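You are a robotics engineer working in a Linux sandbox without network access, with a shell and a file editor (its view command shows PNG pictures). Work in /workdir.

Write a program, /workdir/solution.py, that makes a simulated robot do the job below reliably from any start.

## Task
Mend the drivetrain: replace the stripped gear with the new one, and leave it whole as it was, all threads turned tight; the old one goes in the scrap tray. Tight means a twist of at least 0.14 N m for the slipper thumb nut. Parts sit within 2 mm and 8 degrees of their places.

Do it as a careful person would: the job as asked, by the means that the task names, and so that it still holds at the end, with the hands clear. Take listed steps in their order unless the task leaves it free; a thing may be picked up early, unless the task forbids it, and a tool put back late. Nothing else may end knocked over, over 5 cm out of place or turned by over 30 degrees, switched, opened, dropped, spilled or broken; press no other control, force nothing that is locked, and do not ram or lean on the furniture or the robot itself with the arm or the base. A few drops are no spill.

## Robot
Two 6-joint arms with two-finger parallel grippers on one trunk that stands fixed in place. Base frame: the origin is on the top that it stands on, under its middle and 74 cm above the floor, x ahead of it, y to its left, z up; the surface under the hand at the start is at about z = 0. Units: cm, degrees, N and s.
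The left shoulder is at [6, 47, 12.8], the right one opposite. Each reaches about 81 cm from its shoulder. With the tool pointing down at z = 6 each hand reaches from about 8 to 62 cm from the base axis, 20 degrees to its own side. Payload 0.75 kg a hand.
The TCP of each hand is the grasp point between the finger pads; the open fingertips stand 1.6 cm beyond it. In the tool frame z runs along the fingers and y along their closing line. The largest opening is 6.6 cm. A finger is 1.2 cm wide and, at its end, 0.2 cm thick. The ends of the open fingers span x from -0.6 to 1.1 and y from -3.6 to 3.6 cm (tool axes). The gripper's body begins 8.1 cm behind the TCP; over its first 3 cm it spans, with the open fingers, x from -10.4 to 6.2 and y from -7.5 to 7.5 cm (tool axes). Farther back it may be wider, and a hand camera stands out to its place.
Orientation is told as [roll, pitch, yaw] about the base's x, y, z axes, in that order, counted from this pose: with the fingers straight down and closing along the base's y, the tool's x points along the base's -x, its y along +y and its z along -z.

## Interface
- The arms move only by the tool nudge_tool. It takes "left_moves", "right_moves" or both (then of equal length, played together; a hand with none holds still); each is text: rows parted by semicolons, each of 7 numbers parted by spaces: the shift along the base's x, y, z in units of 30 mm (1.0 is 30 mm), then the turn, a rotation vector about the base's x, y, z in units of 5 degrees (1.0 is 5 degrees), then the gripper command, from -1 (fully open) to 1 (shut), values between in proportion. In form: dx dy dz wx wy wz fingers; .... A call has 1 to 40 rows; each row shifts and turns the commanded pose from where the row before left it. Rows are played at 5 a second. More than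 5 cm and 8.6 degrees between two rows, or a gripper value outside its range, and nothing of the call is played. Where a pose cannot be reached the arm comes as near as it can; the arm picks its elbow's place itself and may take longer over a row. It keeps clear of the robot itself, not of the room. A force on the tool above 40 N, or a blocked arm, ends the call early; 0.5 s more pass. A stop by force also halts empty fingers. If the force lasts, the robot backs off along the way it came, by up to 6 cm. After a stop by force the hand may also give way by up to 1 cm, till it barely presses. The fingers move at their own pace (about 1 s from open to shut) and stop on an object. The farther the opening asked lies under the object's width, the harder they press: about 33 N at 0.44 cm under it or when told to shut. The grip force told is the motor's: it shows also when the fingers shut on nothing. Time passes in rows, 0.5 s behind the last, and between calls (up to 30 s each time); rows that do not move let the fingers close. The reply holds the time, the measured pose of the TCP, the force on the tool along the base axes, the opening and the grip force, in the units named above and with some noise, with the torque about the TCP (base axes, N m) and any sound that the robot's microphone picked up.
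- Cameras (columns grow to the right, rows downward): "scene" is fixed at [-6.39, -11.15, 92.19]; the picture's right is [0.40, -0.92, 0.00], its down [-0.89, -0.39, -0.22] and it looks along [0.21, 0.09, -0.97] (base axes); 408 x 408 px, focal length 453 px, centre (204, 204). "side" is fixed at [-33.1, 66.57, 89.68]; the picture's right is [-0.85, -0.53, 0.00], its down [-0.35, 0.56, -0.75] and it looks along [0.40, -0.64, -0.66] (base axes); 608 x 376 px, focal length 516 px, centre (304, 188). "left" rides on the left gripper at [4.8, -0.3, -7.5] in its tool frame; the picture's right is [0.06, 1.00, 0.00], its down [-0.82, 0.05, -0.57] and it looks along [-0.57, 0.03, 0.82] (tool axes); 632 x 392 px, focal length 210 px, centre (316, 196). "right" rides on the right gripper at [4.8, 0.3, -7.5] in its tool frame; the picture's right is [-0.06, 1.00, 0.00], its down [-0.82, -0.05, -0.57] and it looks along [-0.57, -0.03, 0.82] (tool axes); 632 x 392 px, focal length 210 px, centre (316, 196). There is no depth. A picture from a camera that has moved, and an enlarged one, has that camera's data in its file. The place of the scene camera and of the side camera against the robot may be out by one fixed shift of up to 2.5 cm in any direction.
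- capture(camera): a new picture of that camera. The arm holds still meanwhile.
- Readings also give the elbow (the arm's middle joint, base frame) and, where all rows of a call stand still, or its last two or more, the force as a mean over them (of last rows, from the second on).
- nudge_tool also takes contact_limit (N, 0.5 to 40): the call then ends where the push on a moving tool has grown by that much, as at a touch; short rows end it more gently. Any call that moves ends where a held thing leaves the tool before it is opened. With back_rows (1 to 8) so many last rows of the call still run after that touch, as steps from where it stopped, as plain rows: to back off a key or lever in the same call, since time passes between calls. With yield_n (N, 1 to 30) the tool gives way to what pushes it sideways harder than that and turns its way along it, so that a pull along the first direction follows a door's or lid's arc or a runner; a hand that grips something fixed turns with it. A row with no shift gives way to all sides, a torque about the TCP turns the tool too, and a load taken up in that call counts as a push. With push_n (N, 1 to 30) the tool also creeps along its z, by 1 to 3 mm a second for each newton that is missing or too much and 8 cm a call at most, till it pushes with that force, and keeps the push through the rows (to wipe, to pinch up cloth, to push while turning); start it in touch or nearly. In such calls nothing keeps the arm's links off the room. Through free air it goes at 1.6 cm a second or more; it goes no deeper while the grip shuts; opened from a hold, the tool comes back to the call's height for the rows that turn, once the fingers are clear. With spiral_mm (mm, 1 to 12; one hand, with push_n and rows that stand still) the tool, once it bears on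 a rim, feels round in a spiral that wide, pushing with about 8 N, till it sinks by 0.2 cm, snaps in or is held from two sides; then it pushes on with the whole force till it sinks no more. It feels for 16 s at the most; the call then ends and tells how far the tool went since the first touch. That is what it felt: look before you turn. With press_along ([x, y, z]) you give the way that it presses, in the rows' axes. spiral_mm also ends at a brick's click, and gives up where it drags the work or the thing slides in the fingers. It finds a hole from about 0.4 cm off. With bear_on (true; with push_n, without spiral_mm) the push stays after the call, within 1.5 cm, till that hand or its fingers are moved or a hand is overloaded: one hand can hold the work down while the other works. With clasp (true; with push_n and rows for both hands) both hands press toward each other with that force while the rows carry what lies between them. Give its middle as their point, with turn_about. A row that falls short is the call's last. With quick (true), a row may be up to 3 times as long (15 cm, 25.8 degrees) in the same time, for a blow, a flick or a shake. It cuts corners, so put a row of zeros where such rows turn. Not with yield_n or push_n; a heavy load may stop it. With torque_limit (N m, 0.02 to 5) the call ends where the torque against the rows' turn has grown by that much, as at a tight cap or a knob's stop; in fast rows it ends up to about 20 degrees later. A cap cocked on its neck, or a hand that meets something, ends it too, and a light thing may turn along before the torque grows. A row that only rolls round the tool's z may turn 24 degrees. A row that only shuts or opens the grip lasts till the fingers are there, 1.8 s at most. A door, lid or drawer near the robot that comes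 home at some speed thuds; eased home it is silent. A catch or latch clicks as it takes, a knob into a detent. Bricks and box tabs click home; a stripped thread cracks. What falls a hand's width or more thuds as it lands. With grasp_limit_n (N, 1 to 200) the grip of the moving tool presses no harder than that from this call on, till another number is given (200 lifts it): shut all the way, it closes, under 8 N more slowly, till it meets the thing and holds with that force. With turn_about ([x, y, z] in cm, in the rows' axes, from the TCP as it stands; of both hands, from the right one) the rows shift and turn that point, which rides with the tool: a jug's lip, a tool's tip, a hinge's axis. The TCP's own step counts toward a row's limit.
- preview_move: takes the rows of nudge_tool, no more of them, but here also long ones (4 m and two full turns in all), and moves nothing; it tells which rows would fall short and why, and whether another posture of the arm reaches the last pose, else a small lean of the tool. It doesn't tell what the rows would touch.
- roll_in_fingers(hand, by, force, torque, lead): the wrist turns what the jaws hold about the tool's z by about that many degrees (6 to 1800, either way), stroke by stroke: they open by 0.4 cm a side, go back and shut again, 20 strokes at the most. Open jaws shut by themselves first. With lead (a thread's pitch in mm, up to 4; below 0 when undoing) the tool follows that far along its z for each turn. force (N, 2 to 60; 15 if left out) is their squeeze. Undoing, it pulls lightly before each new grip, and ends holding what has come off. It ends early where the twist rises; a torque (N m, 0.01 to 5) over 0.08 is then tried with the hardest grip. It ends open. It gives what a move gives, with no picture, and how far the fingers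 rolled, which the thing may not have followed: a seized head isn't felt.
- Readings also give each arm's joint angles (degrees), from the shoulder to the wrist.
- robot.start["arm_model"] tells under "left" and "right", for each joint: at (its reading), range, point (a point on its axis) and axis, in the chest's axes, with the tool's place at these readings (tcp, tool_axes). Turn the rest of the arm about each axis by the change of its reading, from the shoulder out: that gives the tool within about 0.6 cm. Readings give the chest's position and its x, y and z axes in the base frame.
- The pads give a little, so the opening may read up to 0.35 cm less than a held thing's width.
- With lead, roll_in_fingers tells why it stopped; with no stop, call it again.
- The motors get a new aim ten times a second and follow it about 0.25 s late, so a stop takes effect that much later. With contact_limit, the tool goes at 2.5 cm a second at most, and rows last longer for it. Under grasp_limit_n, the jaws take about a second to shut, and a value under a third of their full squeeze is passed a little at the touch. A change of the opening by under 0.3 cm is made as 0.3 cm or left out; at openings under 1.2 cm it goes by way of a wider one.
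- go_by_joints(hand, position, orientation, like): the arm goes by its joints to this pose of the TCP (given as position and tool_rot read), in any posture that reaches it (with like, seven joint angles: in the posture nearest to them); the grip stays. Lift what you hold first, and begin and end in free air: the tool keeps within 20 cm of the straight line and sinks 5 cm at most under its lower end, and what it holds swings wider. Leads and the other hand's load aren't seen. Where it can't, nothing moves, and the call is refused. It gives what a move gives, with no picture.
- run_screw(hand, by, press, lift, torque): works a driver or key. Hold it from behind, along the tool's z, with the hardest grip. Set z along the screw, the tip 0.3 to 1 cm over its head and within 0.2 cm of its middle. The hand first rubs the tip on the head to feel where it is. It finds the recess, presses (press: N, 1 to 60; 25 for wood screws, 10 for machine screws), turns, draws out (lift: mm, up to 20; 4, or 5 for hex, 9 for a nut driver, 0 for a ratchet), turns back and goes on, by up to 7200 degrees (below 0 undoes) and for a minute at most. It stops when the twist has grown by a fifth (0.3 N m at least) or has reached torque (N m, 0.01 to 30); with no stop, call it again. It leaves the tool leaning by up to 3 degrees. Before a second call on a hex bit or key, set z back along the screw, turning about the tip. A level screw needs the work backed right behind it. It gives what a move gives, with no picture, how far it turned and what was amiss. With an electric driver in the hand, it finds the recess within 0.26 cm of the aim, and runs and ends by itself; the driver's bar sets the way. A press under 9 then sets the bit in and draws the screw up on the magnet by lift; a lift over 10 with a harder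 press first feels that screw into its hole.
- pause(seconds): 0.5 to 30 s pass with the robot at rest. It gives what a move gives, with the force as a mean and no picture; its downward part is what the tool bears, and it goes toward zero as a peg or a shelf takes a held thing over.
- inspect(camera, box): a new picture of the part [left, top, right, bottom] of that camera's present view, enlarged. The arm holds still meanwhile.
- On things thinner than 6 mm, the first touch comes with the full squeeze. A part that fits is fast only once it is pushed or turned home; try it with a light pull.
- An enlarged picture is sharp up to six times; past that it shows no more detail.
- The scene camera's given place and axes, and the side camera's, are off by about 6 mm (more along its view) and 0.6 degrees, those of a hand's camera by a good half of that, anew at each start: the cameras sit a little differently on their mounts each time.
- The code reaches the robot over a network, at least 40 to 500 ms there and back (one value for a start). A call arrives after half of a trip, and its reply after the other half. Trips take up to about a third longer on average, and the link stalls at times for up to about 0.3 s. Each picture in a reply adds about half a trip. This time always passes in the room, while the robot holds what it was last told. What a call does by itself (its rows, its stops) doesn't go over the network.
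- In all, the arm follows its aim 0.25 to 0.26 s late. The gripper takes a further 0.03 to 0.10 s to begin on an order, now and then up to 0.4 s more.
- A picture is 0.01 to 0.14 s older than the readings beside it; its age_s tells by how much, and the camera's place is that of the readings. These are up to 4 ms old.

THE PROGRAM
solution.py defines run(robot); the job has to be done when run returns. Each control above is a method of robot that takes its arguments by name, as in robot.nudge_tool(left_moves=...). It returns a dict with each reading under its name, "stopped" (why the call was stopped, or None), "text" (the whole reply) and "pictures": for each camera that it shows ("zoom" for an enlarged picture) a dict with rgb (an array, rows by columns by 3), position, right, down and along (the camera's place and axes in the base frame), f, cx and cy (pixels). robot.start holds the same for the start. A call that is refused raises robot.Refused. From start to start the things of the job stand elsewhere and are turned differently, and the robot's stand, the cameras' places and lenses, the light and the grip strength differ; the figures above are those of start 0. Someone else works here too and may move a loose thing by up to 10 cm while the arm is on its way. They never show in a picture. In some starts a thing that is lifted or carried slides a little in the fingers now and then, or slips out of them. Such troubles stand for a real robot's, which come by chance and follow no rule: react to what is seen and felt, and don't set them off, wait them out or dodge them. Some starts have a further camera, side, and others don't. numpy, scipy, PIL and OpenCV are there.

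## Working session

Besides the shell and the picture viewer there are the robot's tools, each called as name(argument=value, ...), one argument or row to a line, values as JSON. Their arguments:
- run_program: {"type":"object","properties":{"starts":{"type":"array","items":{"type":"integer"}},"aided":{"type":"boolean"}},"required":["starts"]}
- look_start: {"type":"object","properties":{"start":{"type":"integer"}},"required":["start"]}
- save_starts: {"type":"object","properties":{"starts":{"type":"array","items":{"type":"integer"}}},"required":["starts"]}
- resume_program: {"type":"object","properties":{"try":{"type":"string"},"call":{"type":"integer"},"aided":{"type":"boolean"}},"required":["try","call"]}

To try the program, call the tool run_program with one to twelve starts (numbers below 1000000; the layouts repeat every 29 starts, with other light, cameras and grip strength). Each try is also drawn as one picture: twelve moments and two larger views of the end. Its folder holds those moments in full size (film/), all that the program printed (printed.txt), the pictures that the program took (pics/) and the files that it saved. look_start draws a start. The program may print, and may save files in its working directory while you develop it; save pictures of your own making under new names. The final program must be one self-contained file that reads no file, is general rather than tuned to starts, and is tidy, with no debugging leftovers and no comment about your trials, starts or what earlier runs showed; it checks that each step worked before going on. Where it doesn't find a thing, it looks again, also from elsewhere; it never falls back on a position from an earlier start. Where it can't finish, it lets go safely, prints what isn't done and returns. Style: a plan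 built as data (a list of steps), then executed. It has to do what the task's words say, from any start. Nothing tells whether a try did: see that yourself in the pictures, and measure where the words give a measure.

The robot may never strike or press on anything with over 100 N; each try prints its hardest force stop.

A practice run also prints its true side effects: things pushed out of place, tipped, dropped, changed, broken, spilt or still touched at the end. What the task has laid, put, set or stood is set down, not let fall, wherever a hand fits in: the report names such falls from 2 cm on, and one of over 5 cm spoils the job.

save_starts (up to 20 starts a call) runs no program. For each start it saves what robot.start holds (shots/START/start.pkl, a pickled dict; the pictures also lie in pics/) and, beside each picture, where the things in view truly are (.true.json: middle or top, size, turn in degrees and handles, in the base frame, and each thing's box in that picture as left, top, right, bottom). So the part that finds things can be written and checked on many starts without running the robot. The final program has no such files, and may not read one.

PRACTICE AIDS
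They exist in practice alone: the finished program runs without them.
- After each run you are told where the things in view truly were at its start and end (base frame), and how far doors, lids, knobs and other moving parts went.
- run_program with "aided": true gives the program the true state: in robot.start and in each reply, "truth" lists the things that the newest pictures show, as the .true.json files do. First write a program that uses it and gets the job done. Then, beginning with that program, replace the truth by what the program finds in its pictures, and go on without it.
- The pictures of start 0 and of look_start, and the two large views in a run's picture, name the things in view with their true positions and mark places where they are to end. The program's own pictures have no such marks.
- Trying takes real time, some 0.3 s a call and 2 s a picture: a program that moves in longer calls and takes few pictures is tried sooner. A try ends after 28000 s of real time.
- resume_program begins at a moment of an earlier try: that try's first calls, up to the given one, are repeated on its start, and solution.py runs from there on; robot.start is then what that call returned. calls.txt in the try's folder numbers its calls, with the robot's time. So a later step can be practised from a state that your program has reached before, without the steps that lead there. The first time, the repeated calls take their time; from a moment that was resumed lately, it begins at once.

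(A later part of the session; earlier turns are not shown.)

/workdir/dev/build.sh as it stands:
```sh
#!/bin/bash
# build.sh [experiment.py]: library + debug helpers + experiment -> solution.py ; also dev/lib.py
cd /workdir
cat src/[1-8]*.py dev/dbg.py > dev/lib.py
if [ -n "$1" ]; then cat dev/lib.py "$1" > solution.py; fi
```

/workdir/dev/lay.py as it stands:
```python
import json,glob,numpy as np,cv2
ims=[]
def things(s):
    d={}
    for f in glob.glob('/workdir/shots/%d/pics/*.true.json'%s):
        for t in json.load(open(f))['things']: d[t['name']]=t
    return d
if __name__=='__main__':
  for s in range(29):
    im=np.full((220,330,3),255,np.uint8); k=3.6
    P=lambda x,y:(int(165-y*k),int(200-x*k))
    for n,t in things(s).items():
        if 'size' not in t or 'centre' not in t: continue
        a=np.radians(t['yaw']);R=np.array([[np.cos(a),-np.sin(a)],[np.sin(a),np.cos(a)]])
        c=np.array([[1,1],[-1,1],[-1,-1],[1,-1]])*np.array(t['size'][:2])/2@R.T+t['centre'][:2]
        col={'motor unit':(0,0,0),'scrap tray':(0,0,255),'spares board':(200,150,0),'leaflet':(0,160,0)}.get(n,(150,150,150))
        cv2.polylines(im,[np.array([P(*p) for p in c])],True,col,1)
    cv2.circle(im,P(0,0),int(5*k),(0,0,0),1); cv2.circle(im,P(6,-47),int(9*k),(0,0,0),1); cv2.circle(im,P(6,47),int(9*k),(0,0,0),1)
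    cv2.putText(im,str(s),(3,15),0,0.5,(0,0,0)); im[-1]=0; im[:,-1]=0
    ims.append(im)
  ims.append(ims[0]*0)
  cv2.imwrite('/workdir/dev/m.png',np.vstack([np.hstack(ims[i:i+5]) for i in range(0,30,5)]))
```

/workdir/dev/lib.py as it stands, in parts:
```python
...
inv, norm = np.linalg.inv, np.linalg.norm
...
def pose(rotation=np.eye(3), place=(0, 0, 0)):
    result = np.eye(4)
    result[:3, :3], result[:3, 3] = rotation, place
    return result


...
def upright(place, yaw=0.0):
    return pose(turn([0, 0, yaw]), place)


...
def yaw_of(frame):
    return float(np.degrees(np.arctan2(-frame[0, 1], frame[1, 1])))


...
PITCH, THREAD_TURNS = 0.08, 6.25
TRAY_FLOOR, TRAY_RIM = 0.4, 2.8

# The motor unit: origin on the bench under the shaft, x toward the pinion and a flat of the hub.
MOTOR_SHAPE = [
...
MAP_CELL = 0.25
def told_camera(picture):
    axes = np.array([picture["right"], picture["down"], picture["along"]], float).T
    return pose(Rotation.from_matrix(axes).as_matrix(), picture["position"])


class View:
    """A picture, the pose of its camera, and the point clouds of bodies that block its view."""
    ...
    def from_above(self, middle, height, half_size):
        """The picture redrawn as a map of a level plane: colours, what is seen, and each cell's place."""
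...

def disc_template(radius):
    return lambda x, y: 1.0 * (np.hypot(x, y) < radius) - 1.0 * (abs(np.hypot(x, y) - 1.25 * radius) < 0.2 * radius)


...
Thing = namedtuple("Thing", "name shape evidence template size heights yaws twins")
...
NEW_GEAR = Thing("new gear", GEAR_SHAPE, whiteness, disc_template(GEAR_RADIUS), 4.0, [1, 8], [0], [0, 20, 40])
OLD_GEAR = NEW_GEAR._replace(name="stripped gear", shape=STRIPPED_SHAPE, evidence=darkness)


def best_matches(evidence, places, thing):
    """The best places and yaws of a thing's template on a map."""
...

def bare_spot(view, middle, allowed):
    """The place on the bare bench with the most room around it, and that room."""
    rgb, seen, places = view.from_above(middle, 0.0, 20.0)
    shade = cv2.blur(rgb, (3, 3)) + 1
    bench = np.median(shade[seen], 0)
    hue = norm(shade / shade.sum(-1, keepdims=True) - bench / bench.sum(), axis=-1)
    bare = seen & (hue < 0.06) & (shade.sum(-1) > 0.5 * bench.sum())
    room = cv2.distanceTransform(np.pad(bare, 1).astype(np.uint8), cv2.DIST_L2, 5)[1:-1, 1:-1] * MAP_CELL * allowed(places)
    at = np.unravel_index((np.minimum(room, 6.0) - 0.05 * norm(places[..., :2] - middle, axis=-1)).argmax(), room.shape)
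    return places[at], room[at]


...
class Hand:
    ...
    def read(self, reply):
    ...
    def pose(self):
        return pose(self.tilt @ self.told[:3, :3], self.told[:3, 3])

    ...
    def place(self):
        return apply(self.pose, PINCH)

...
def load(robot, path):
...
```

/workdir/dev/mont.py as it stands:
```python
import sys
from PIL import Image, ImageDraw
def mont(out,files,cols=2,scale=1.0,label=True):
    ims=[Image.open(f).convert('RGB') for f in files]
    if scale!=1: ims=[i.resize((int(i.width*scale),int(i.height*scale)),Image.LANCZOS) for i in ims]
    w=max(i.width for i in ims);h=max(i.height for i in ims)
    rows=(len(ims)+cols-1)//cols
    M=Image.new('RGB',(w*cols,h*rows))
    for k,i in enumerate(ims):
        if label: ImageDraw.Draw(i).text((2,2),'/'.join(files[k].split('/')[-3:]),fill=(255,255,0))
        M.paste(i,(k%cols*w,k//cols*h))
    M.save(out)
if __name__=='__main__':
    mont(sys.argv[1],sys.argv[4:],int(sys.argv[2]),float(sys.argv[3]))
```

```bash
cd /workdir && awk '/===== unscrew_nut/{f=1} /===== start_nut/{f=0} f' runs/026_start9/printed.txt | cut -c1-190 | grep -v " gap [rl] " | sed 's/lean \[-\?0\. *-\?0\.\] //' | head -150
```

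```text
===== unscrew_nut c147 t273 
c148 t274 rise 1.19 r [20.713 -6.298 13.225] yaw 29.5 lean 31.7 J1 61.1 F [ 1.  0. -7.] Mz -0.01 gap 2.08 sli[21.0, -6.5, 12.4] y-26 t2
   go r [ 25.5 -25.2  16.9] in 1.0 n 1  [ 0.02 -0.05 -0.87  0.64 -0.44 -0.04]
  see v023 r scrap tray [ 13.08 -26.65   0.37] yaw 67.7 share 0.98 127 tilt [-5.5 -1.8]
   go r [ 31.3 -29.7   7.9] in 1.0 n 1  [ 0.01  0.1  -0.07  0.34 -1.61  0.08]
  load v025 nut [-0.04 -0.01 -0.97] lean [-0.4  1.3] yaw -30.3 share 0.97 78 gap 2.08 sli[30.5, -30.0, 6.4] y-74 t3
   go r [ 31.3 -29.7   2.9] in 0.5 n 1  [ 0.28  0.06  0.13 -0.16 -0.33 -0.19]
c155 t281 rise -0.12 r [ 30.477 -29.576   1.739] yaw -20.1 lean 31.8 J1 18.9 F [2. 1. 5.] Mz 0.16 gap 1.95 sli[30.4, -30.1, 1.1] y-88 t1
c156 t282 rise -0.12 r [ 30.486 -29.567   1.549] yaw -20.0 lean 31.8 J1 18.9 F [3. 0. 5.] Mz 0.17 gap 1.95 sli[30.4, -30.1, 0.9] y-88 t1
c157 t283 rise -0.12 r [ 30.397 -29.526   1.419] yaw -20.1 lean 31.8 J1 18.9 F [ 3. -0.  4.] Mz 0.18 gap 1.95 sli[30.3, -30.0, 0.8] y-88 t1
c158 t284 rise -0.12 r [ 30.347 -29.536   1.349] yaw -20.1 lean 31.8 J1 19.0 F [4. 0. 8.] Mz 0.19 gap 1.95 sli[30.2, -30.0, 0.7] y-88 t1
c159 t284 rise -0.12 r [ 30.337 -29.522   1.33 ] yaw -20.3 lean 31.8 J1 18.9 F [ 7. -0. 11.] Mz 0.21 gap 1.95 
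c160 t285 rise -0.12 r [ 30.338 -29.52    1.31 ] yaw -20.4 lean 31.8 J1 18.9 F [ 6.  0. 12.] Mz 0.2 gap 1.95 sli[30.2, -30.0, 0.7] y-88 t0
c161 t286 sank 0.53 in 7 r [ 30.328 -29.509   1.31 ] yaw -20.5 lean 31.8 J1 18.8 F [10.  1. 11.] Mz 0.27 gap 1.95 
c163 t289 rise 3.00 r [ 30.211 -29.433   4.183] yaw -20.1 lean 32.6 J1 19.1 F [-0.  0. -8.] Mz -0.16 gap 3.97 
===== set_nut_aside c163 t289 
c165 t293 rise 9.26 r [ 30.589 -29.321  13.349] yaw -20.2 lean 32.2 J1 19.1 F [ 1.  0. -7.] Mz -0.13 gap 6.57 
   go r [21.1 -6.3 14.4] in 1.0 n 1  [-0.14  0.13  0.49 -1.36  3.59  0.42]
  see v026 r motor unit [20.13 -6.45  0.49] yaw -119.2 share 1.00 219 tilt [-3.7 -2.7]
   go r [20.7 -6.2 12. ] in 0.2 n 1  [-0.16 -0.02  0.01  0.26  0.04 -0.01]
  see v027 r motor unit [20.17 -6.4   0.48] lean [ 0. -0.] yaw -119.4 share 1.00 208 tilt [-3.6 -2.8]
   go r [20.8 -6.1  9.5] in 0.15 n 1  [ 0.02  0.   -0.12  0.09 -0.23  0.07]
  see v028 r motor unit [20.16 -6.31  0.5 ] lean [ 0. -0.] yaw -119.6 share 1.00 165 tilt [-3.6 -2.7]
  grasp stripped gear [ 0.18  0.02 -0.39] yaw -143.6 gap 4.87
c173 t304 rise 2.40 r [20.117 -6.285 10.692] yaw 24.0 lean 36.4 J1 59.6 F [ 1.  1. -7.] Mz -0.07 gap 4.87 str[20.5, -6.5, 10.3] y-118 t0
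  load v029 stripped gear [ 0.11 -0.02 -0.46] lean [-0.6  0.6] yaw -142.2 share 0.88 102 gap 4.87 
===== take_old_gear c174 t304 
c175 t305 rise 2.81 r [20.227 -6.134 13.582] yaw 23.9 lean 35.6 J1 59.6 F [ 0.  2. -7.] Mz -0.07 gap 4.87 str[20.6, -6.3, 13.2] y-118 t0
   go r [ 13.7 -26.9  14.4] in 1.0 n 2  [ 0.    0.08  0.19  0.31 -0.69  0.38]
  see v030 r scrap tray [ 12.61 -26.26   0.59] yaw 67.5 share 1.00 72 tilt [-3.9 -0.7]
   go r [ 13.2 -26.5   9.5] in 0.6 n 1  [ 0.12 -0.1   0.01 -0.25  0.06 -0.03]
  see v031 r scrap tray [ 12.67 -26.21   0.52] lean [ 0. -0.] yaw 67.0 share 1.00 82 tilt [-3.5 -0.6]
  load v032 stripped gear [ 0.1  -0.01 -0.44] lean [-0.3  0.4] yaw -142.6 share 0.89 103 gap 4.87 str[12.6, -27.0, 8.2] y-160 t0
   go r [ 13.2 -26.4   3.2] in 0.5 n 1  [-0.05  0.01 -0.07  0.15  0.18 -0.05]
c183 t312 rise -0.12 r [ 12.643 -26.14    2.235] yaw -20.1 lean 35.7 J1 40.3 F [1. 0. 5.] Mz 0.19 gap 4.87 str[12.6, -26.9, 2.0] y-160 t1
c184 t313 rise -0.12 r [ 12.662 -26.172   2.075] yaw -19.9 lean 35.7 J1 40.2 F [-0.  0.  5.] Mz 0.21 gap 4.87 str[12.6, -27.0, 1.9] y-160 t1
c185 t314 rise -0.12 r [ 12.674 -26.182   1.934] yaw -19.9 lean 35.7 J1 40.2 F [2. 2. 5.] Mz 0.18 gap 4.87 str[12.6, -26.9, 1.7] y-160 t1
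c186 t314 rise -0.12 r [ 12.664 -26.19    1.834] yaw -20.0 lean 35.7 J1 40.2 F [2. 1. 5.] Mz 0.19 gap 4.87 str[12.6, -27.0, 1.6] y-160 t1
c187 t315 rise -0.12 r [ 12.604 -26.31    1.714] yaw -20.0 lean 35.7 J1 40.1 F [2. 2. 4.] Mz 0.21 gap 4.87 str[12.5, -27.1, 1.5] y-160 t1
c188 t316 rise -0.12 r [ 12.489 -26.299   1.468] yaw -20.2 lean 35.7 J1 40.1 F [2. 1. 5.] Mz 0.16 gap 4.87 str[12.4, -27.1, 1.3] y-160 t1
c189 t317 rise -0.12 r [ 12.509 -26.468   1.369] yaw -20.3 lean 35.7 J1 39.8 F [2. 1. 6.] Mz 0.21 gap 4.87 str[12.4, -27.2, 1.2] y-160 t1
c190 t318 rise -0.12 r [ 12.487 -26.446   1.321] yaw -20.6 lean 35.7 J1 39.7 F [ 2. -1. 15.] Mz 0.39 gap 4.87 str[12.4, -27.2, 1.1] y-160 t1
c191 t319 rise -0.12 r [ 12.495 -26.423   1.282] yaw -21.1 lean 35.7 J1 39.6 F [ 1. -3. 20.] Mz 0.2 gap 4.87 str[12.4, -27.2, 1.1] y-161 t1
c192 t319 rise -0.12 r [ 12.486 -26.412   1.282] yaw -21.2 lean 35.7 J1 39.6 F [ 2. -5. 20.] Mz 0.38 gap 4.87 
c193 t320 sank 1.14 in 11 r [ 12.485 -26.403   1.282] yaw -21.2 lean 35.7 J1 39.6 F [ 4. -3. 17.] Mz 0.27 gap 4.87 
c195 t323 rise 3.00 r [ 12.635 -26.355   4.185] yaw -20.3 lean 35.6 J1 39.8 F [-0.  0. -7.] Mz -0.19 gap 6.57 str[12.0, -27.9, 0.9] y-161 t0
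c196 t325 rise 9.31 r [ 12.707 -26.299  13.415] yaw -20.6 lean 35.6 J1 39.7 F [ 0.  0. -7.] Mz -0.12 gap 6.57 
   go r [ 24.  -32.   22.1] in 1.0 n 1  [ 0.   -0.1  -0.08  0.05 -1.34 -1.12]
===== scrap_old_gear c197 t326 
   go l [21.4  4.  22. ] in 1.0 n 2  [-0.07  0.12  0.16 -0.19 -0.2  -0.13]
  see v034 l motor unit WIDE [20.76 -7.06  0.15] yaw -114.6 share 1.00 148 tilt [ 0.7 -0.2]
  see v035 l new gear [16.78 15.73  1.5 ] lean [0.4 0.1] yaw -15.8 share 1.00 81 tilt [ 0.7 -0.2]
   go l [17.1 16.  14.5] in 1.0 n 1  [ 0.31 -0.58 -0.52 -0.81  1.01  0.13]
  see v037 l new gear WIDE [17.62 15.84  1.77] yaw -15.3 share 1.00 116 tilt [ 0.7 -0.2]
   go l [17.9 16.1  7.4] in 0.4 n 1  [ 0.01 -0.11 -0.07 -0.25 -0.27 -0.3 ]
  see v038 l new gear [17.82 15.87  1.72] lean [0.3 0.6] yaw -17.4 share 1.00 116 tilt [ 0.7 -0.2]
   go l [18.1 16.1  4.9] in 0.12 n 2  [-0.08 -0.01 -0.08  0.62  0.57  0.24]
  see v039 l new gear [17.86 15.88  1.68] lean [0.4 0.1] yaw -16.8 share 0.99 115 tilt [ 0.7 -0.2]
   go l [18.1 16.1  3.3] in 0.08 n 2  [-0.05 -0.01  0.09  0.22 -0.1  -0.48]
  see v040 l new gear [17.9  15.86  1.63] lean [ 0.4 -0.1] yaw -17.2 share 0.91 106 tilt [ 0.7 -0.2]
  grasp new gear [-0.03 -0.12 -0.45] lean [ 0.2 -0.4] yaw -61.9 gap 4.9
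c216 t346 rise 1.50 l [18.106 15.722  3.756] yaw 44.6 lean 20.5 J1 56.4 F [ 1. -1. -7.] Mz 0.1 gap 4.9 new[18.2, 16.1, 3.6] y-82 t1
  load v041 new gear [-0.    0.   -0.44] lean [-0.9 -0.6] yaw -62.7 share 0.77 89 gap 4.9 
===== take_new_gear c217 t346 
c218 t348 rise 9.74 l [18.176 15.529 13.327] yaw 44.7 lean 20.7 J1 56.5 F [ 1. -2. -7.] Mz 0.07 gap 4.9 new[18.4, 15.9, 13.1] y-82 t1
   go l [20.9 -6.7 14.5] in 1.0 n 2  [-0.08 -0.09  0.65 -1.1  -0.21  0.03]
  see v042 l motor unit [20.07 -6.99  0.33] lean [ 0. -0.] yaw -114.6 share 1.00 117 tilt [ 0.9 -1.7]
  load v043 new gear [-0.03  0.   -0.47] lean [-1.  -0.3] yaw -64.6 share 0.84 98 gap 4.9 new[21.2, -6.7, 12.6] y-61 t1
   go l [20.2 -6.6 11.5] in 0.105 n 5  [ 0.07 -0.02  0.11 -0.06 -0.34 -0.29]
  load v044 new gear [-0.03  0.01 -0.46] lean [ 0.7 -0.2] yaw -64.0 share 0.81 94 gap 4.9 new[20.3, -6.6, 9.9] y-59 t1
  see v045 l motor unit [20.11 -7.    0.5 ] yaw -114.5 share 1.00 135 tilt [ 1.1 -1.6]
   go l [20.3 -6.6 11.7] in 0.105 n 3  [-0.01 -0.    0.09 -0.08  0.07 -0.04]
  load v046 new gear [-0.03  0.01 -0.47] lean [ 0.1 -0.2] yaw -64.6 share 0.84 98 gap 4.9 new[20.4, -6.7, 10.1] y-60 t0
  see v047 l motor unit [20.13 -6.99  0.47] yaw -114.4 share 1.00 129 tilt [ 1.1 -1.7]
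   go l [20.3 -6.6 10.7] in 0.034999999999999996 n 7  [ 0.01 -0.   -0.12  0.02  0.04 -0.19]
  load v048 new gear [-0.03  0.01 -0.47] yaw -64.6 share 0.85 99 gap 4.9 new[20.4, -6.7, 9.3] y-59 t1
  see v049 l motor unit [20.11 -6.97  0.46] yaw -114.5 share 1.00 149 tilt [ 1.  -1.7]
c244 t370 rise -0.12 l [20.102 -7.147  9.716] yaw 70.4 lean 19.6 J1 70.2 F [ 3. -7.  2.] Mz -0.05 gap 4.9 new[20.4, -6.8, 9.2] y-59 t1
c245 t371 rise -0.12 l [20.083 -7.107  9.606] yaw 70.5 lean 19.6 J1 70.2 F [ 2. -7.  4.] Mz -0.04 gap 4.9 new[20.4, -6.8, 9.1] y-59 t1
c246 t372 rise -0.12 l [20.082 -7.097  9.516] yaw 70.4 lean 19.6 J1 70.2 F [ 3. -7.  4.] Mz -0.06 gap 4.9 new[20.4, -6.8, 9.0] y-59 t1
c247 t373 rise -0.12 l [20.114 -7.097  9.466] yaw 70.3 lean 19.6 J1 70.2 F [ 4. -7.  7.] Mz -0.13 gap 4.9 new[20.4, -6.8, 9.0] y-59 t2
c248 t374 rise -0.12 l [20.155 -7.09   9.447] yaw 70.4 lean 19.6 J1 70.2 F [ 3. -7.  5.] Mz -0.13 gap 4.9 
c249 t374 rise -0.12 l [20.185 -7.09   9.287] yaw 70.5 lean 19.6 J1 70.1 F [ 4. -9.  6.] Mz -0.08 gap 4.9 new[20.5, -6.8, 8.8] y-59 t4
c250 t375 rise -0.12 l [20.122 -6.913  9.115] yaw 70.2 lean 19.6 J1 70.1 F [-3. 10.  0.] Mz 0.14 gap 4.9 new[20.4, -6.6, 8.6] y-59 t4
c251 t376 rise -0.12 l [20.122 -6.913  9.105] yaw 70.2 lean 19.6 J1 70.1 F [0. 1. 4.] Mz -0.03 gap 4.9 
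c252 t377 rise -0.12 l [20.112 -6.953  8.995] yaw 70.1 lean 19.6 J1 70.1 F [-2.  5.  3.] Mz -0.07 gap 4.9 new[20.4, -6.6, 8.5] y-59 t4
c253 t378 rise -0.12 l [20.153 -6.985  8.916] yaw 70.2 lean 19.6 J1 70.1 F [-0.  2.  4.] Mz -0.06 gap 4.9 new[20.4, -6.7, 8.5] y-59 t4
c254 t378 rise -0.12 l [20.165 -6.986  8.776] yaw 70.2 lean 19.6 J1 70.1 F [ 1. -2.  4.] Mz -0.1 gap 4.9 new[20.4, -6.7, 8.3] y-59 t4
c255 t379 rise -0.12 l [20.136 -6.956  8.606] yaw 70.1 lean 19.6 J1 70.2 F [-0. -2.  5.] Mz -0.06 gap 4.9 new[20.4, -6.7, 8.1] y-59 t4
c256 t380 rise -0.12 l [20.136 -6.956  8.566] yaw 70.1 lean 19.6 J1 70.1 F [ 1. -1.  7.] Mz -0.1 gap 4.9 
c257 t381 rise -0.12 l [20.135 -6.968  8.566] yaw 70.1 lean 19.6 J1 70.1 F [ 1. -3.  8.] Mz -0.08 gap 4.9 
c258 t382 sank 1.24 in 15 l [20.136 -6.968  8.566] yaw 70.2 lean 19.6 J1 70.1 F [0. 1. 7.] Mz -0.05 gap 4.9 
c260 t385 rise 3.00 l [20.18  -7.134 11.175] yaw 69.8 lean 19.9 J1 70.1 F [-0. -3. -6.] Mz 0.06 gap 6.6 
===== fit_new_gear c260 t385 
c261 t386 rise 2.32 l [20.241 -7.204 13.505] yaw 69.9 lean 19.9 J1 70.1 F [ 0. -3. -6.] Mz 0.06 gap 6.6 
   go l [24.  32.  22.1] in 1.0 n 2  [ 0.21 -0.1  -0.13 -0.36 -0.31  0.29]
   go r [ 30.9 -29.7  14.4] in 1.0 n 1  [ 0.2  -0.05  0.97  0.7  -2.33 -0.13]
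  see v050 r nut [ 30.13 -29.44   0.28] lean [0.4 0.3] yaw -50.7 share 1.00 73 tilt [-3.5  0.7]
   go r [ 30.7 -29.6   6.3] in 0.4 n 2  [-0.24 -0.03  0.14 -0.03  0.01  0.11]
  see v051 r nut [ 30.31 -29.52   0.29] lean [0.4 0.2] yaw -50.7 share 1.00 80 tilt [-3.5  0.7]
   go r [ 30.9 -29.7   3.8] in 0.12 n 3  [ 0.03  0.03  0.05  0.02 -0.12  0.16]
  see v052 r nut [ 30.36 -29.52   0.29] lean [ 0.5 -0.1] yaw -50.7 share 1.00 80 tilt [-3.5  0.7]
   go r [ 30.9 -29.7   2.3] in 0.08 n 2  [ 0.01  0.03  0.12 -0.22 -0.05  0.02]
  see v053 r nut [ 30.44 -29.53   0.28] lean [ 0.5 -0.6] yaw -50.7 share 0.99 79 tilt [-3.5  0.7]
  grasp nut [ 0.18  0.11 -0.9 ] lean [ 0.7 -0.4] yaw -30.8 gap 1.98
c278 t406 rise 1.50 r [ 30.464 -29.474   2.727] yaw -20.0 lean 32.9 J1 19.9 F [-1.  1. -8.] Mz -0.16 gap 1.98 sli[30.4, -30.0, 2.2] y-87 t0
  load v054 nut [ 0.14  0.01 -0.91] lean [ 1.1 -1.3] yaw -30.8 share 0.90 72 gap 1.98 
===== take_nut c279 t406 
c280 t408 rise 10.77 r [ 30.802 -29.365  13.448] yaw -19.9 lean 33.4 J1 19.9 F [ 0.  0. -7.] Mz -0.14 gap 1.98 sli[30.9, -29.8, 12.8] y-88 t1
   go r [20.6 -6.6 14.4] in 1.0 n 1  [-0.26  0.05  0.61 -0.35  2.57  0.17]
  see v055 r motor unit [20.02 -6.57  0.31] yaw -118.9 share 1.00 158 tilt [-3.4 -3.3]
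  load v056 nut [ 0.15 -0.05 -0.88] lean [-2.4 -2.1] yaw -30.9 share 0.82 66 gap 1.95 sli[20.9, -7.1, 12.3] y-29 t3
   go r [20.4 -6.3 11.9] in 0.105 n 2  [ 0.03  0.03  0.11  0.32 -0.16 -0.1 ]
  load v057 nut [ 0.09 -0.01 -0.93] lean [-0.2  1. ] yaw -31.0 share 0.93 74 gap 1.95 sli[20.3, -6.8, 10.3] y-29 t1
  see v058 r motor unit [20.04 -6.49  0.36] yaw -119.1 share 1.00 150 tilt [-3.4 -3.1]
   go r [20.4 -6.2 12. ] in 0.105 n 3  [-0.05  0.04  0.02  0.31  0.44 -0.39]
  load v059 nut [ 0.11 -0.02 -0.93] lean [-0.5  0. ] yaw -31.0 share 0.93 74 gap 1.95 sli[20.5, -6.7, 10.5] y-29 t1
  see v060 r motor unit [20.04 -6.49  0.35] yaw -119.1 share 1.00 152 tilt [-3.4 -3.1]
   go r [20.4 -6.2 11.6] in 0.034999999999999996 n 10 FAILED [-0.14 -0.04  0.18 -0.02  0.65 -0.16]
  load v061 nut [ 0.12 -0.02 -0.93] lean [-0.4 -0.6] yaw -31.0 share 0.94 75 gap 1.95 sli[20.6, -6.7, 9.9] y-28 t1
  see v062 r motor unit [20.05 -6.46  0.32] lean [ 0. -0.] yaw -119.2 share 1.00 153 tilt [-3.4 -3.2]
   go r [20.4 -6.1 11.6] in 0.034999999999999996 n 2  [-0.01 -0.    0.07  0.12  0.19 -0.14]
  load v063 nut [ 0.11 -0.01 -0.93] lean [-0.1 -0.1] yaw -31.0 share 0.91 73 gap 1.95 sli[20.4, -6.7, 10.0] y-28 t1
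  see v064 r motor unit [20.04 -6.48  0.32] yaw -119.1 share 1.00 151 tilt [-3.3 -3.1]
c309 t431 rise -0.12 r [19.954 -6.512 10.285] yaw 40.8 lean 31.9 J1 63.6 F [4. 7. 6.] Mz 0.08 gap 1.98 mot[19.7, -8.1, 4.5] y-119 t0 sli[20.4, -6.7, 9.7] y-28 t0
c310 t432 rise -0.12 r [19.954 -6.512 10.285] yaw 40.8 lean 31.9 J1 63.6 F [ 5.  9. 10.] Mz 0.13 gap 1.95 
c311 t432 rise -0.12 r [19.953 -6.511 10.275] yaw 40.9 lean 31.9 J1 63.6 F [ 6. 11. 12.] Mz 0.05 gap 1.95 
c312 t433 sank 0.30 in 4 r [19.953 -6.511 10.285] yaw 40.9 lean 31.9 J1 63.6 F [5. 8. 8.] Mz 0.09 gap 1.95 
c313 t437 twist -121 r [20.649 -6.445 10.563] yaw -80.4 lean 31.9 J1 59.5 F [12. 20. -6.] Mz 0.1 gap 1.98 mot[19.6, -8.1, 4.5] y-119 t0 sli[20.4, -6.7, 9.7] y-147 t0
  !! c315 stopped in row 7 (right hand): the held thing left the tool; the commanded pose is now the measured one None []
c315 t441 rise 1.70 r [19.933 -6.523 12.27 ] yaw -80.1 lean 31.9 J1 60.3 F [ 0.  0. -0.] Mz -0.07 gap 0.0 sli[20.4, -6.7, 9.6] y-148 t0
  !! c316 stopped in row 1 (right hand): the held thing left the tool; the commanded pose is now the measured one None []
```

View /workdir/runs/026_start15/film.png

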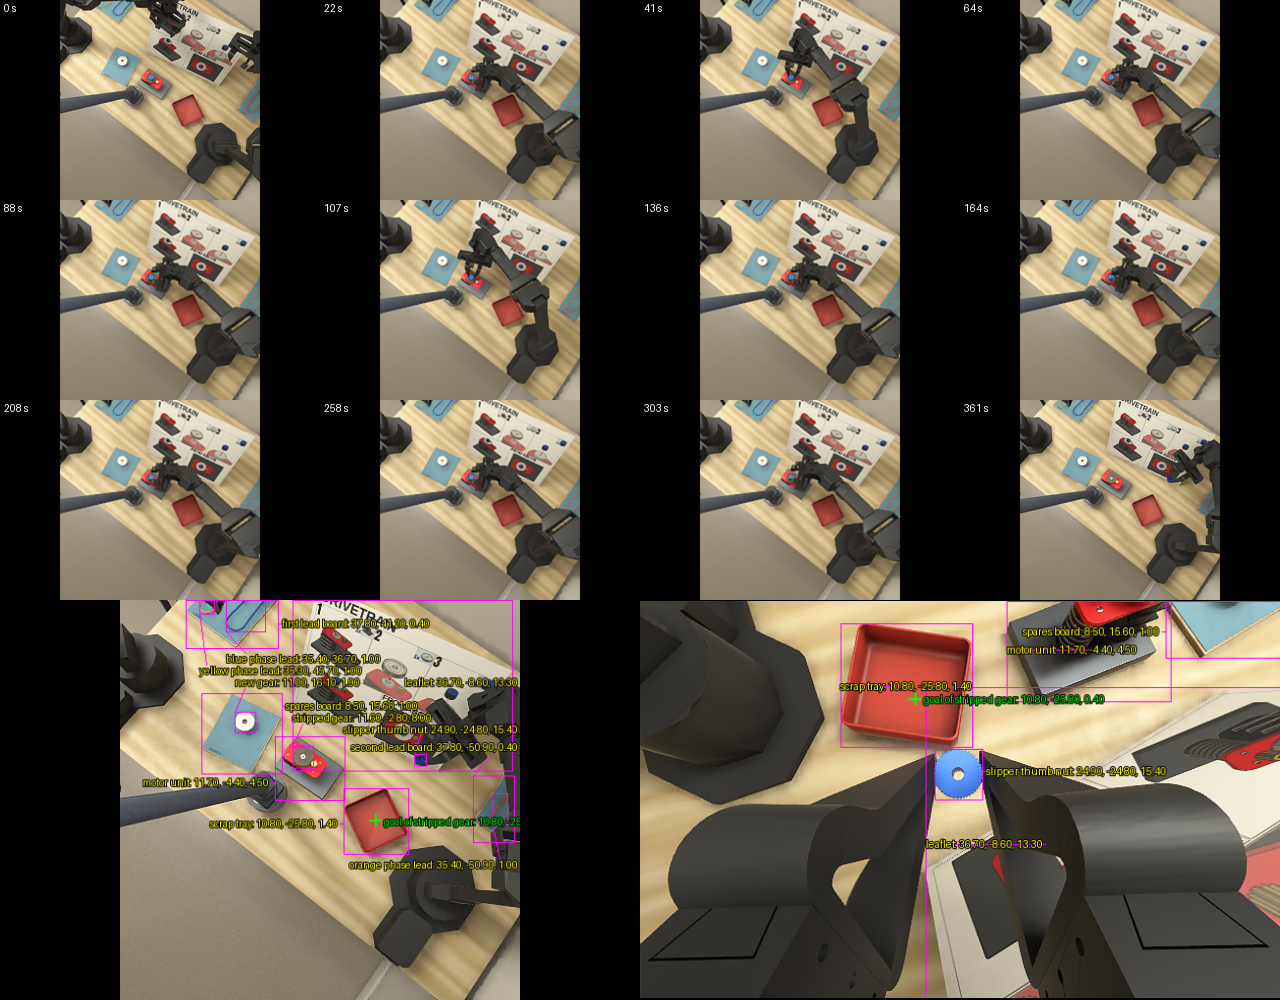

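```bash
cd /workdir && python3 - <<'E'
import sys; sys.path.insert(0,'dev')
from lay import things
import numpy as np, cv2, glob
print(things(15)['leaflet']); print(things(15)['scrap tray']); print(things(15)['spares board'])
for s in range(29):
    T=things(s); t=T['leaflet']; a=np.radians(t['yaw']); c=np.array(t['centre'][:2]); u=np.array([np.cos(a),np.sin(a)]); v=np.array([-u[1],u[0]])
    f=c-v*t['size'][1]/2
    print(s,(f+u*t['size'][0]/2).round(0),(f-u*t['size'][0]/2).round(0),'nut gap %.0f'%((f-T['slipper thumb nut']['centre'][:2])@v),'gear gap %.0f'%((f-T['new gear']['centre'][:2])@v),'tray gap %.0f'%((f-T['scrap tray']['centre'][:2])@v),end=' | ' if s%2==0 else '\n')
im=cv2.imread('start0/pics/000_side.png'); print(im.shape); print(glob.glob('runs/026_start0/film/*'))
E
```

```text
{'name': 'leaflet', 'centre': [36.4, -8.6, 13.3], 'size': [42.0, 19.3, 26.5], 'yaw': -80.0, 'tilt': 0, 'foot_top_z': [0.0, 26.5], 'box': [47, 59, 463, 373]}
{'name': 'scrap tray', 'centre': [10.8, -25.8, 1.4], 'size': [13.0, 12.0, 2.8], 'yaw': -118.0, 'tilt': 0, 'foot_top_z': [0.0, 2.8]}
{'name': 'spares board', 'centre': [8.5, 15.6, 1.0], 'size': [15.0, 17.0, 1.9], 'yaw': -79.0, 'tilt': 0, 'foot_top_z': [0.0, 1.9], 'box': [396, 0, 429, 7]}
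0 [ 38. -22.] [29. 19.] nut gap 14 gear gap 11 tray gap 21 | 1 [ 29. -22.] [31. 20.] nut gap 11 gear gap 14 tray gap 17
2 [ 34. -20.] [33. 22.] nut gap 13 gear gap 15 tray gap 20 | 3 [ 34. -23.] [27. 19.] nut gap 13 gear gap 10 tray gap 21
4 [ 28. -18.] [40. 22.] nut gap 15 gear gap 19 tray gap 13 | 5 [ 25. -24.] [28. 18.] nut gap 11 gear gap 17 tray gap 12
6 [ 33. -31.] [28. 11.] nut gap 12 gear gap 11 tray gap 15 | 7 [ 31. -27.] [28. 15.] nut gap 12 gear gap 17 tray gap 20
8 [ 37. -23.] [29. 19.] nut gap 17 gear gap 12 tray gap 19 | 9 [ 36. -27.] [29. 15.] nut gap 12 gear gap 11 tray gap 23
10 [ 39. -21.] [26. 19.] nut gap 17 gear gap 7 tray gap 25 | 11 [ 29. -19.] [31. 23.] nut gap 14 gear gap 19 tray gap 19
12 [ 30. -25.] [32. 17.] nut gap 11 gear gap 15 tray gap 17 | 13 [ 38. -24.] [30. 18.] nut gap 13 gear gap 14 tray gap 20
14 [ 32. -24.] [36. 18.] nut gap 13 gear gap 19 tray gap 15 | 15 [ 31. -31.] [23. 10.] nut gap 14 gear gap 11 tray gap 19
16 [ 35. -21.] [31. 21.] nut gap 10 gear gap 13 tray gap 22 | 17 [ 32. -24.] [28. 18.] nut gap 11 gear gap 10 tray gap 16
18 [ 33. -22.] [31. 20.] nut gap 13 gear gap 14 tray gap 16 | 19 [ 38. -25.] [32. 17.] nut gap 14 gear gap 14 tray gap 22
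20 [ 31. -23.] [30. 19.] nut gap 13 gear gap 12 tray gap 15 | 21 [ 28. -26.] [28. 16.] nut gap 14 gear gap 15 tray gap 18
22 [ 30. -24.] [31. 18.] nut gap 11 gear gap 14 tray gap 14 | 23 [ 32. -20.] [36. 22.] nut gap 13 gear gap 21 tray gap 15
24 [ 35. -21.] [34. 21.] nut gap 14 gear gap 18 tray gap 23 | 25 [ 30. -22.] [37. 19.] nut gap 12 gear gap 19 tray gap 14
26 [ 33. -26.] [33. 16.] nut gap 13 gear gap 15 tray gap 17 | 27 [ 40. -25.] [29. 15.] nut gap 16 gear gap 11 tray gap 23
28 [ 30. -28.] [35. 14.] nut gap 14 gear gap 18 tray gap 14 | (376, 608, 3)
['runs/026_start0/film/05_163s.png', 'runs/026_start0/film/03_89s.png', 'runs/026_start0/film/11_713s.png', 'runs/026_start0/film/09_508s.png', 'runs/026_start0/film/04_127s.png', 'runs/026_start0/film/07_294s.png', 'runs/026_start0/film/02_64s.png', 'runs/026_start0/film/01_28s.png', 'runs/026_start0/film/06_235s.png', 'runs/026_start0/film/08_407s.png', 'runs/026_start0/film/00_0s.png', 'runs/026_start0/film/10_671s.png']
```

View /workdir/start0/pics/000_side.png

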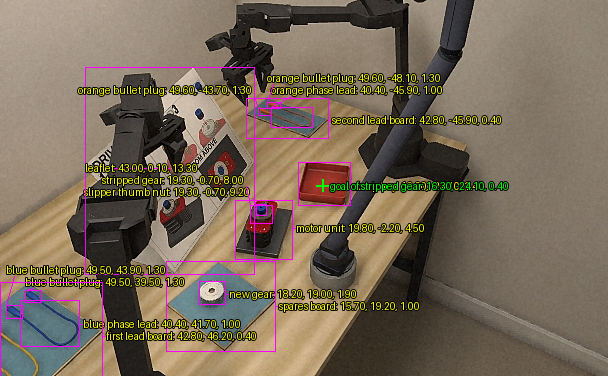

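```bash
cd /workdir && ls runs/026_start15/pics | head -12; python3 dev/mont.py dev/m.png 3 0.66 $(ls runs/026_start15/pics/*.png | sed -n '1,5p') runs/026_start9/v001_rw.jpg $(ls runs/026_start9/pics/*.png | sed -n '2p;4p') runs/026_start9/v024_rw.jpg
```

```text
000_left.json
000_left.png
000_right.json
000_right.png
000_scene.json
000_scene.png
000_side.json
000_side.png
002_left.json
002_left.png
005_left.json
005_left.png
```

View /workdir/dev/m.png

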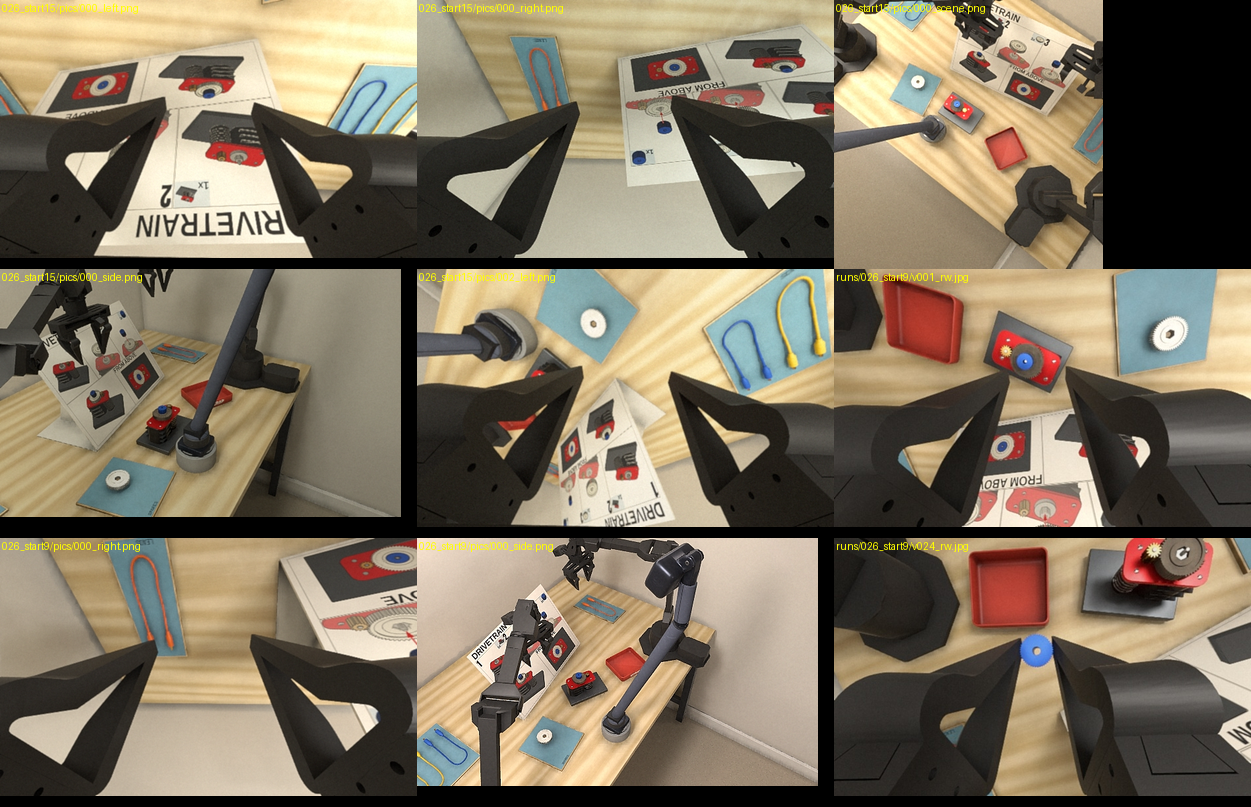

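```bash
cd /workdir && python3 - <<'E'
p='src/35_things.py'; s=open(p).read()
a=s.index('def bare_spot')
s=s[:a]+'''def bare_map(view, middle, half_size):
    """Which cells of a map of the bench are bare wood, which are seen at all, and their places."""
    rgb, seen, places = view.from_above(middle, 0.0, half_size)
    shade = cv2.blur(rgb, (3, 3)) + 1
    hue = shade / shade.sum(-1, keepdims=True)
    wooden = seen & (hue[..., 0] > hue[..., 2] + 0.08) & (hue[..., 1] > hue[..., 2] + 0.03)
    wood = np.median(shade[wooden if wooden.any() else seen], 0)
    return seen & (norm(hue - wood / wood.sum(), axis=-1) < 0.05) & (shade.sum(-1) > 0.5 * wood.sum()), seen, places


def find_leaflet(view):
    """The middle of the standing leaflet's foot, with x pointing in under it; or None."""
    bare, seen, places = bare_map(view, (33, 0), 38)
    evidence = (seen & ~bare) - 0.4 * ~seen
    found = [upright([*place, 0], yaw) for place, yaw in best_matches(evidence, places, LEAFLET) if place[0] < 48]
    return found[0] if found else None


def bare_spots(view, middle):
    """Places on the bare bench, the roomiest first, each with the room around it."""
    bare, _, places = bare_map(view, middle, 16)
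    room = cv2.distanceTransform(np.pad(bare, 1).astype(np.uint8), cv2.DIST_L2, 5)[1:-1, 1:-1] * MAP_CELL
    room, places = room[::8, ::8].ravel(), places[::8, ::8].reshape(-1, 3)
    return [(places[index], room[index]) for index in np.argsort(-room)]


'''
s=s.replace('''def disc_template(radius):''','''def leaflet_template(x, y):
    inside = (x >= 0) & (x < 3) & (abs(y) < LEAFLET_WIDTH / 2)
    return 1.0 * inside - 1.0 * (~inside & (abs(x) < 3) & (abs(y) < LEAFLET_WIDTH / 2 + 3))


def disc_template(radius):''')
s=s.replace('''evidence=darkness)
''','''evidence=darkness)
LEAFLET = Thing("leaflet", None, None, leaflet_template, 25.0, [0], range(-30, 31, 2), [0])
''')
open(p,'w').write(s)
p='src/20_shapes.py'; s=open(p).read()
s=s.replace('''TRAY_FLOOR, TRAY_RIM = 0.4, 2.8
''','''TRAY_FLOOR, TRAY_RIM = 0.4, 2.8
LEAFLET_WIDTH, LEAFLET_HEIGHT, LEAFLET_SLOPE = 42.0, 26.5, np.radians(63)
''')
open(p,'w').write(s)
E
dev/build.sh; cat > dev/l1.py <<'E'
import sys,pickle,time; sys.path.insert(0,'dev')
from lib import *
from lay import things
ims=[]
for s in range(40):
    d=pickle.load(open('shots/%d/start.pkl'%s,'rb')); p=d['pictures']['scene']; v=View(p,told_camera(p))
    t=things(s)['leaflet']; F=upright([*t['centre'][:2],0],t['yaw']+90)@pose(place=(-t['size'][1]/2,0,0))
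    f=find_leaflet(v); e=inv(F)@f if f is not None else None
    print(s,None if e is None else (e[:2,3].round(1),round(yaw_of(e))),end=' | ')
    if s<12: ims.append(cv2.resize(bare_map(v,(33,0),38)[0].astype(np.uint8)*255,(200,200)))
cv2.imwrite('dev/m.png',np.vstack([np.hstack(ims[:6]),np.hstack(ims[6:])]))
E
python3 dev/l1.py
```

```text
0 (array([1.6, 1.6]), 0) | 1 (array([ 2.6, -0.7]), 0) | 2 (array([-1.7, -1.1]), 0) | 3 (array([2.6, 2.4]), 2) | 4 (array([2. , 1.8]), 0) | 5 (array([ 0.7, -1.2]), 0) | 6 (array([-1.8, -1. ]), -1) | 7 (array([1.8, 1.3]), 0) | 8 (array([-0.5,  1.7]), 0) | 9 (array([1.2, 1.5]), 1) | 10 (array([2.6, 0.2]), 1) | 11 (array([ 1.6, -1. ]), 0) | 12 (array([-0.1, -2. ]), 0) | 13 (array([ 2.9, -1.8]), 2) | 14 (array([1.6, 0.7]), 0) | 15 (array([2. , 0.9]), 0) | 16 (array([1.7, 1.9]), 1) | 17 (array([0.1, 2.3]), 0) | 18 (array([-1.7,  3.8]), 0) | 19 (array([0.8, 0.5]), 0) | 20 (array([2.3, 1.6]), 0) | 21 (array([-1.2,  1.8]), 0) | 22 (array([2.7, 1.4]), 1) | 23 (array([2.5, 1.1]), 0) | 24 (array([-39.2,  13.9]), -2) | 25 (array([-2.1,  0.6]), 0) | 26 (array([1.1, 1.4]), -1) | 27 (array([-1.6,  0.2]), 0) | 28 (array([-0.3, -1.3]), 1) | 29 (array([-0.6, -0.2]), 0) | 30 (array([-1.5,  0.6]), 0) | 31 (array([0.1, 0.3]), 0) | 32 (array([2.1, 1.5]), 0) | 33 (array([-0.5, -0.2]), 0) | 34 (array([1.1, 0.3]), 0) | 35 (array([-0.7, -6.9]), -7) | 36 (array([-1. , -2.3]), 0) | 37 (array([-1.7, -0.7]), 0) | 38 (array([-0.2, -1. ]), 1) | 39 (array([ 0.4, -3.6]), 1) | 
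```

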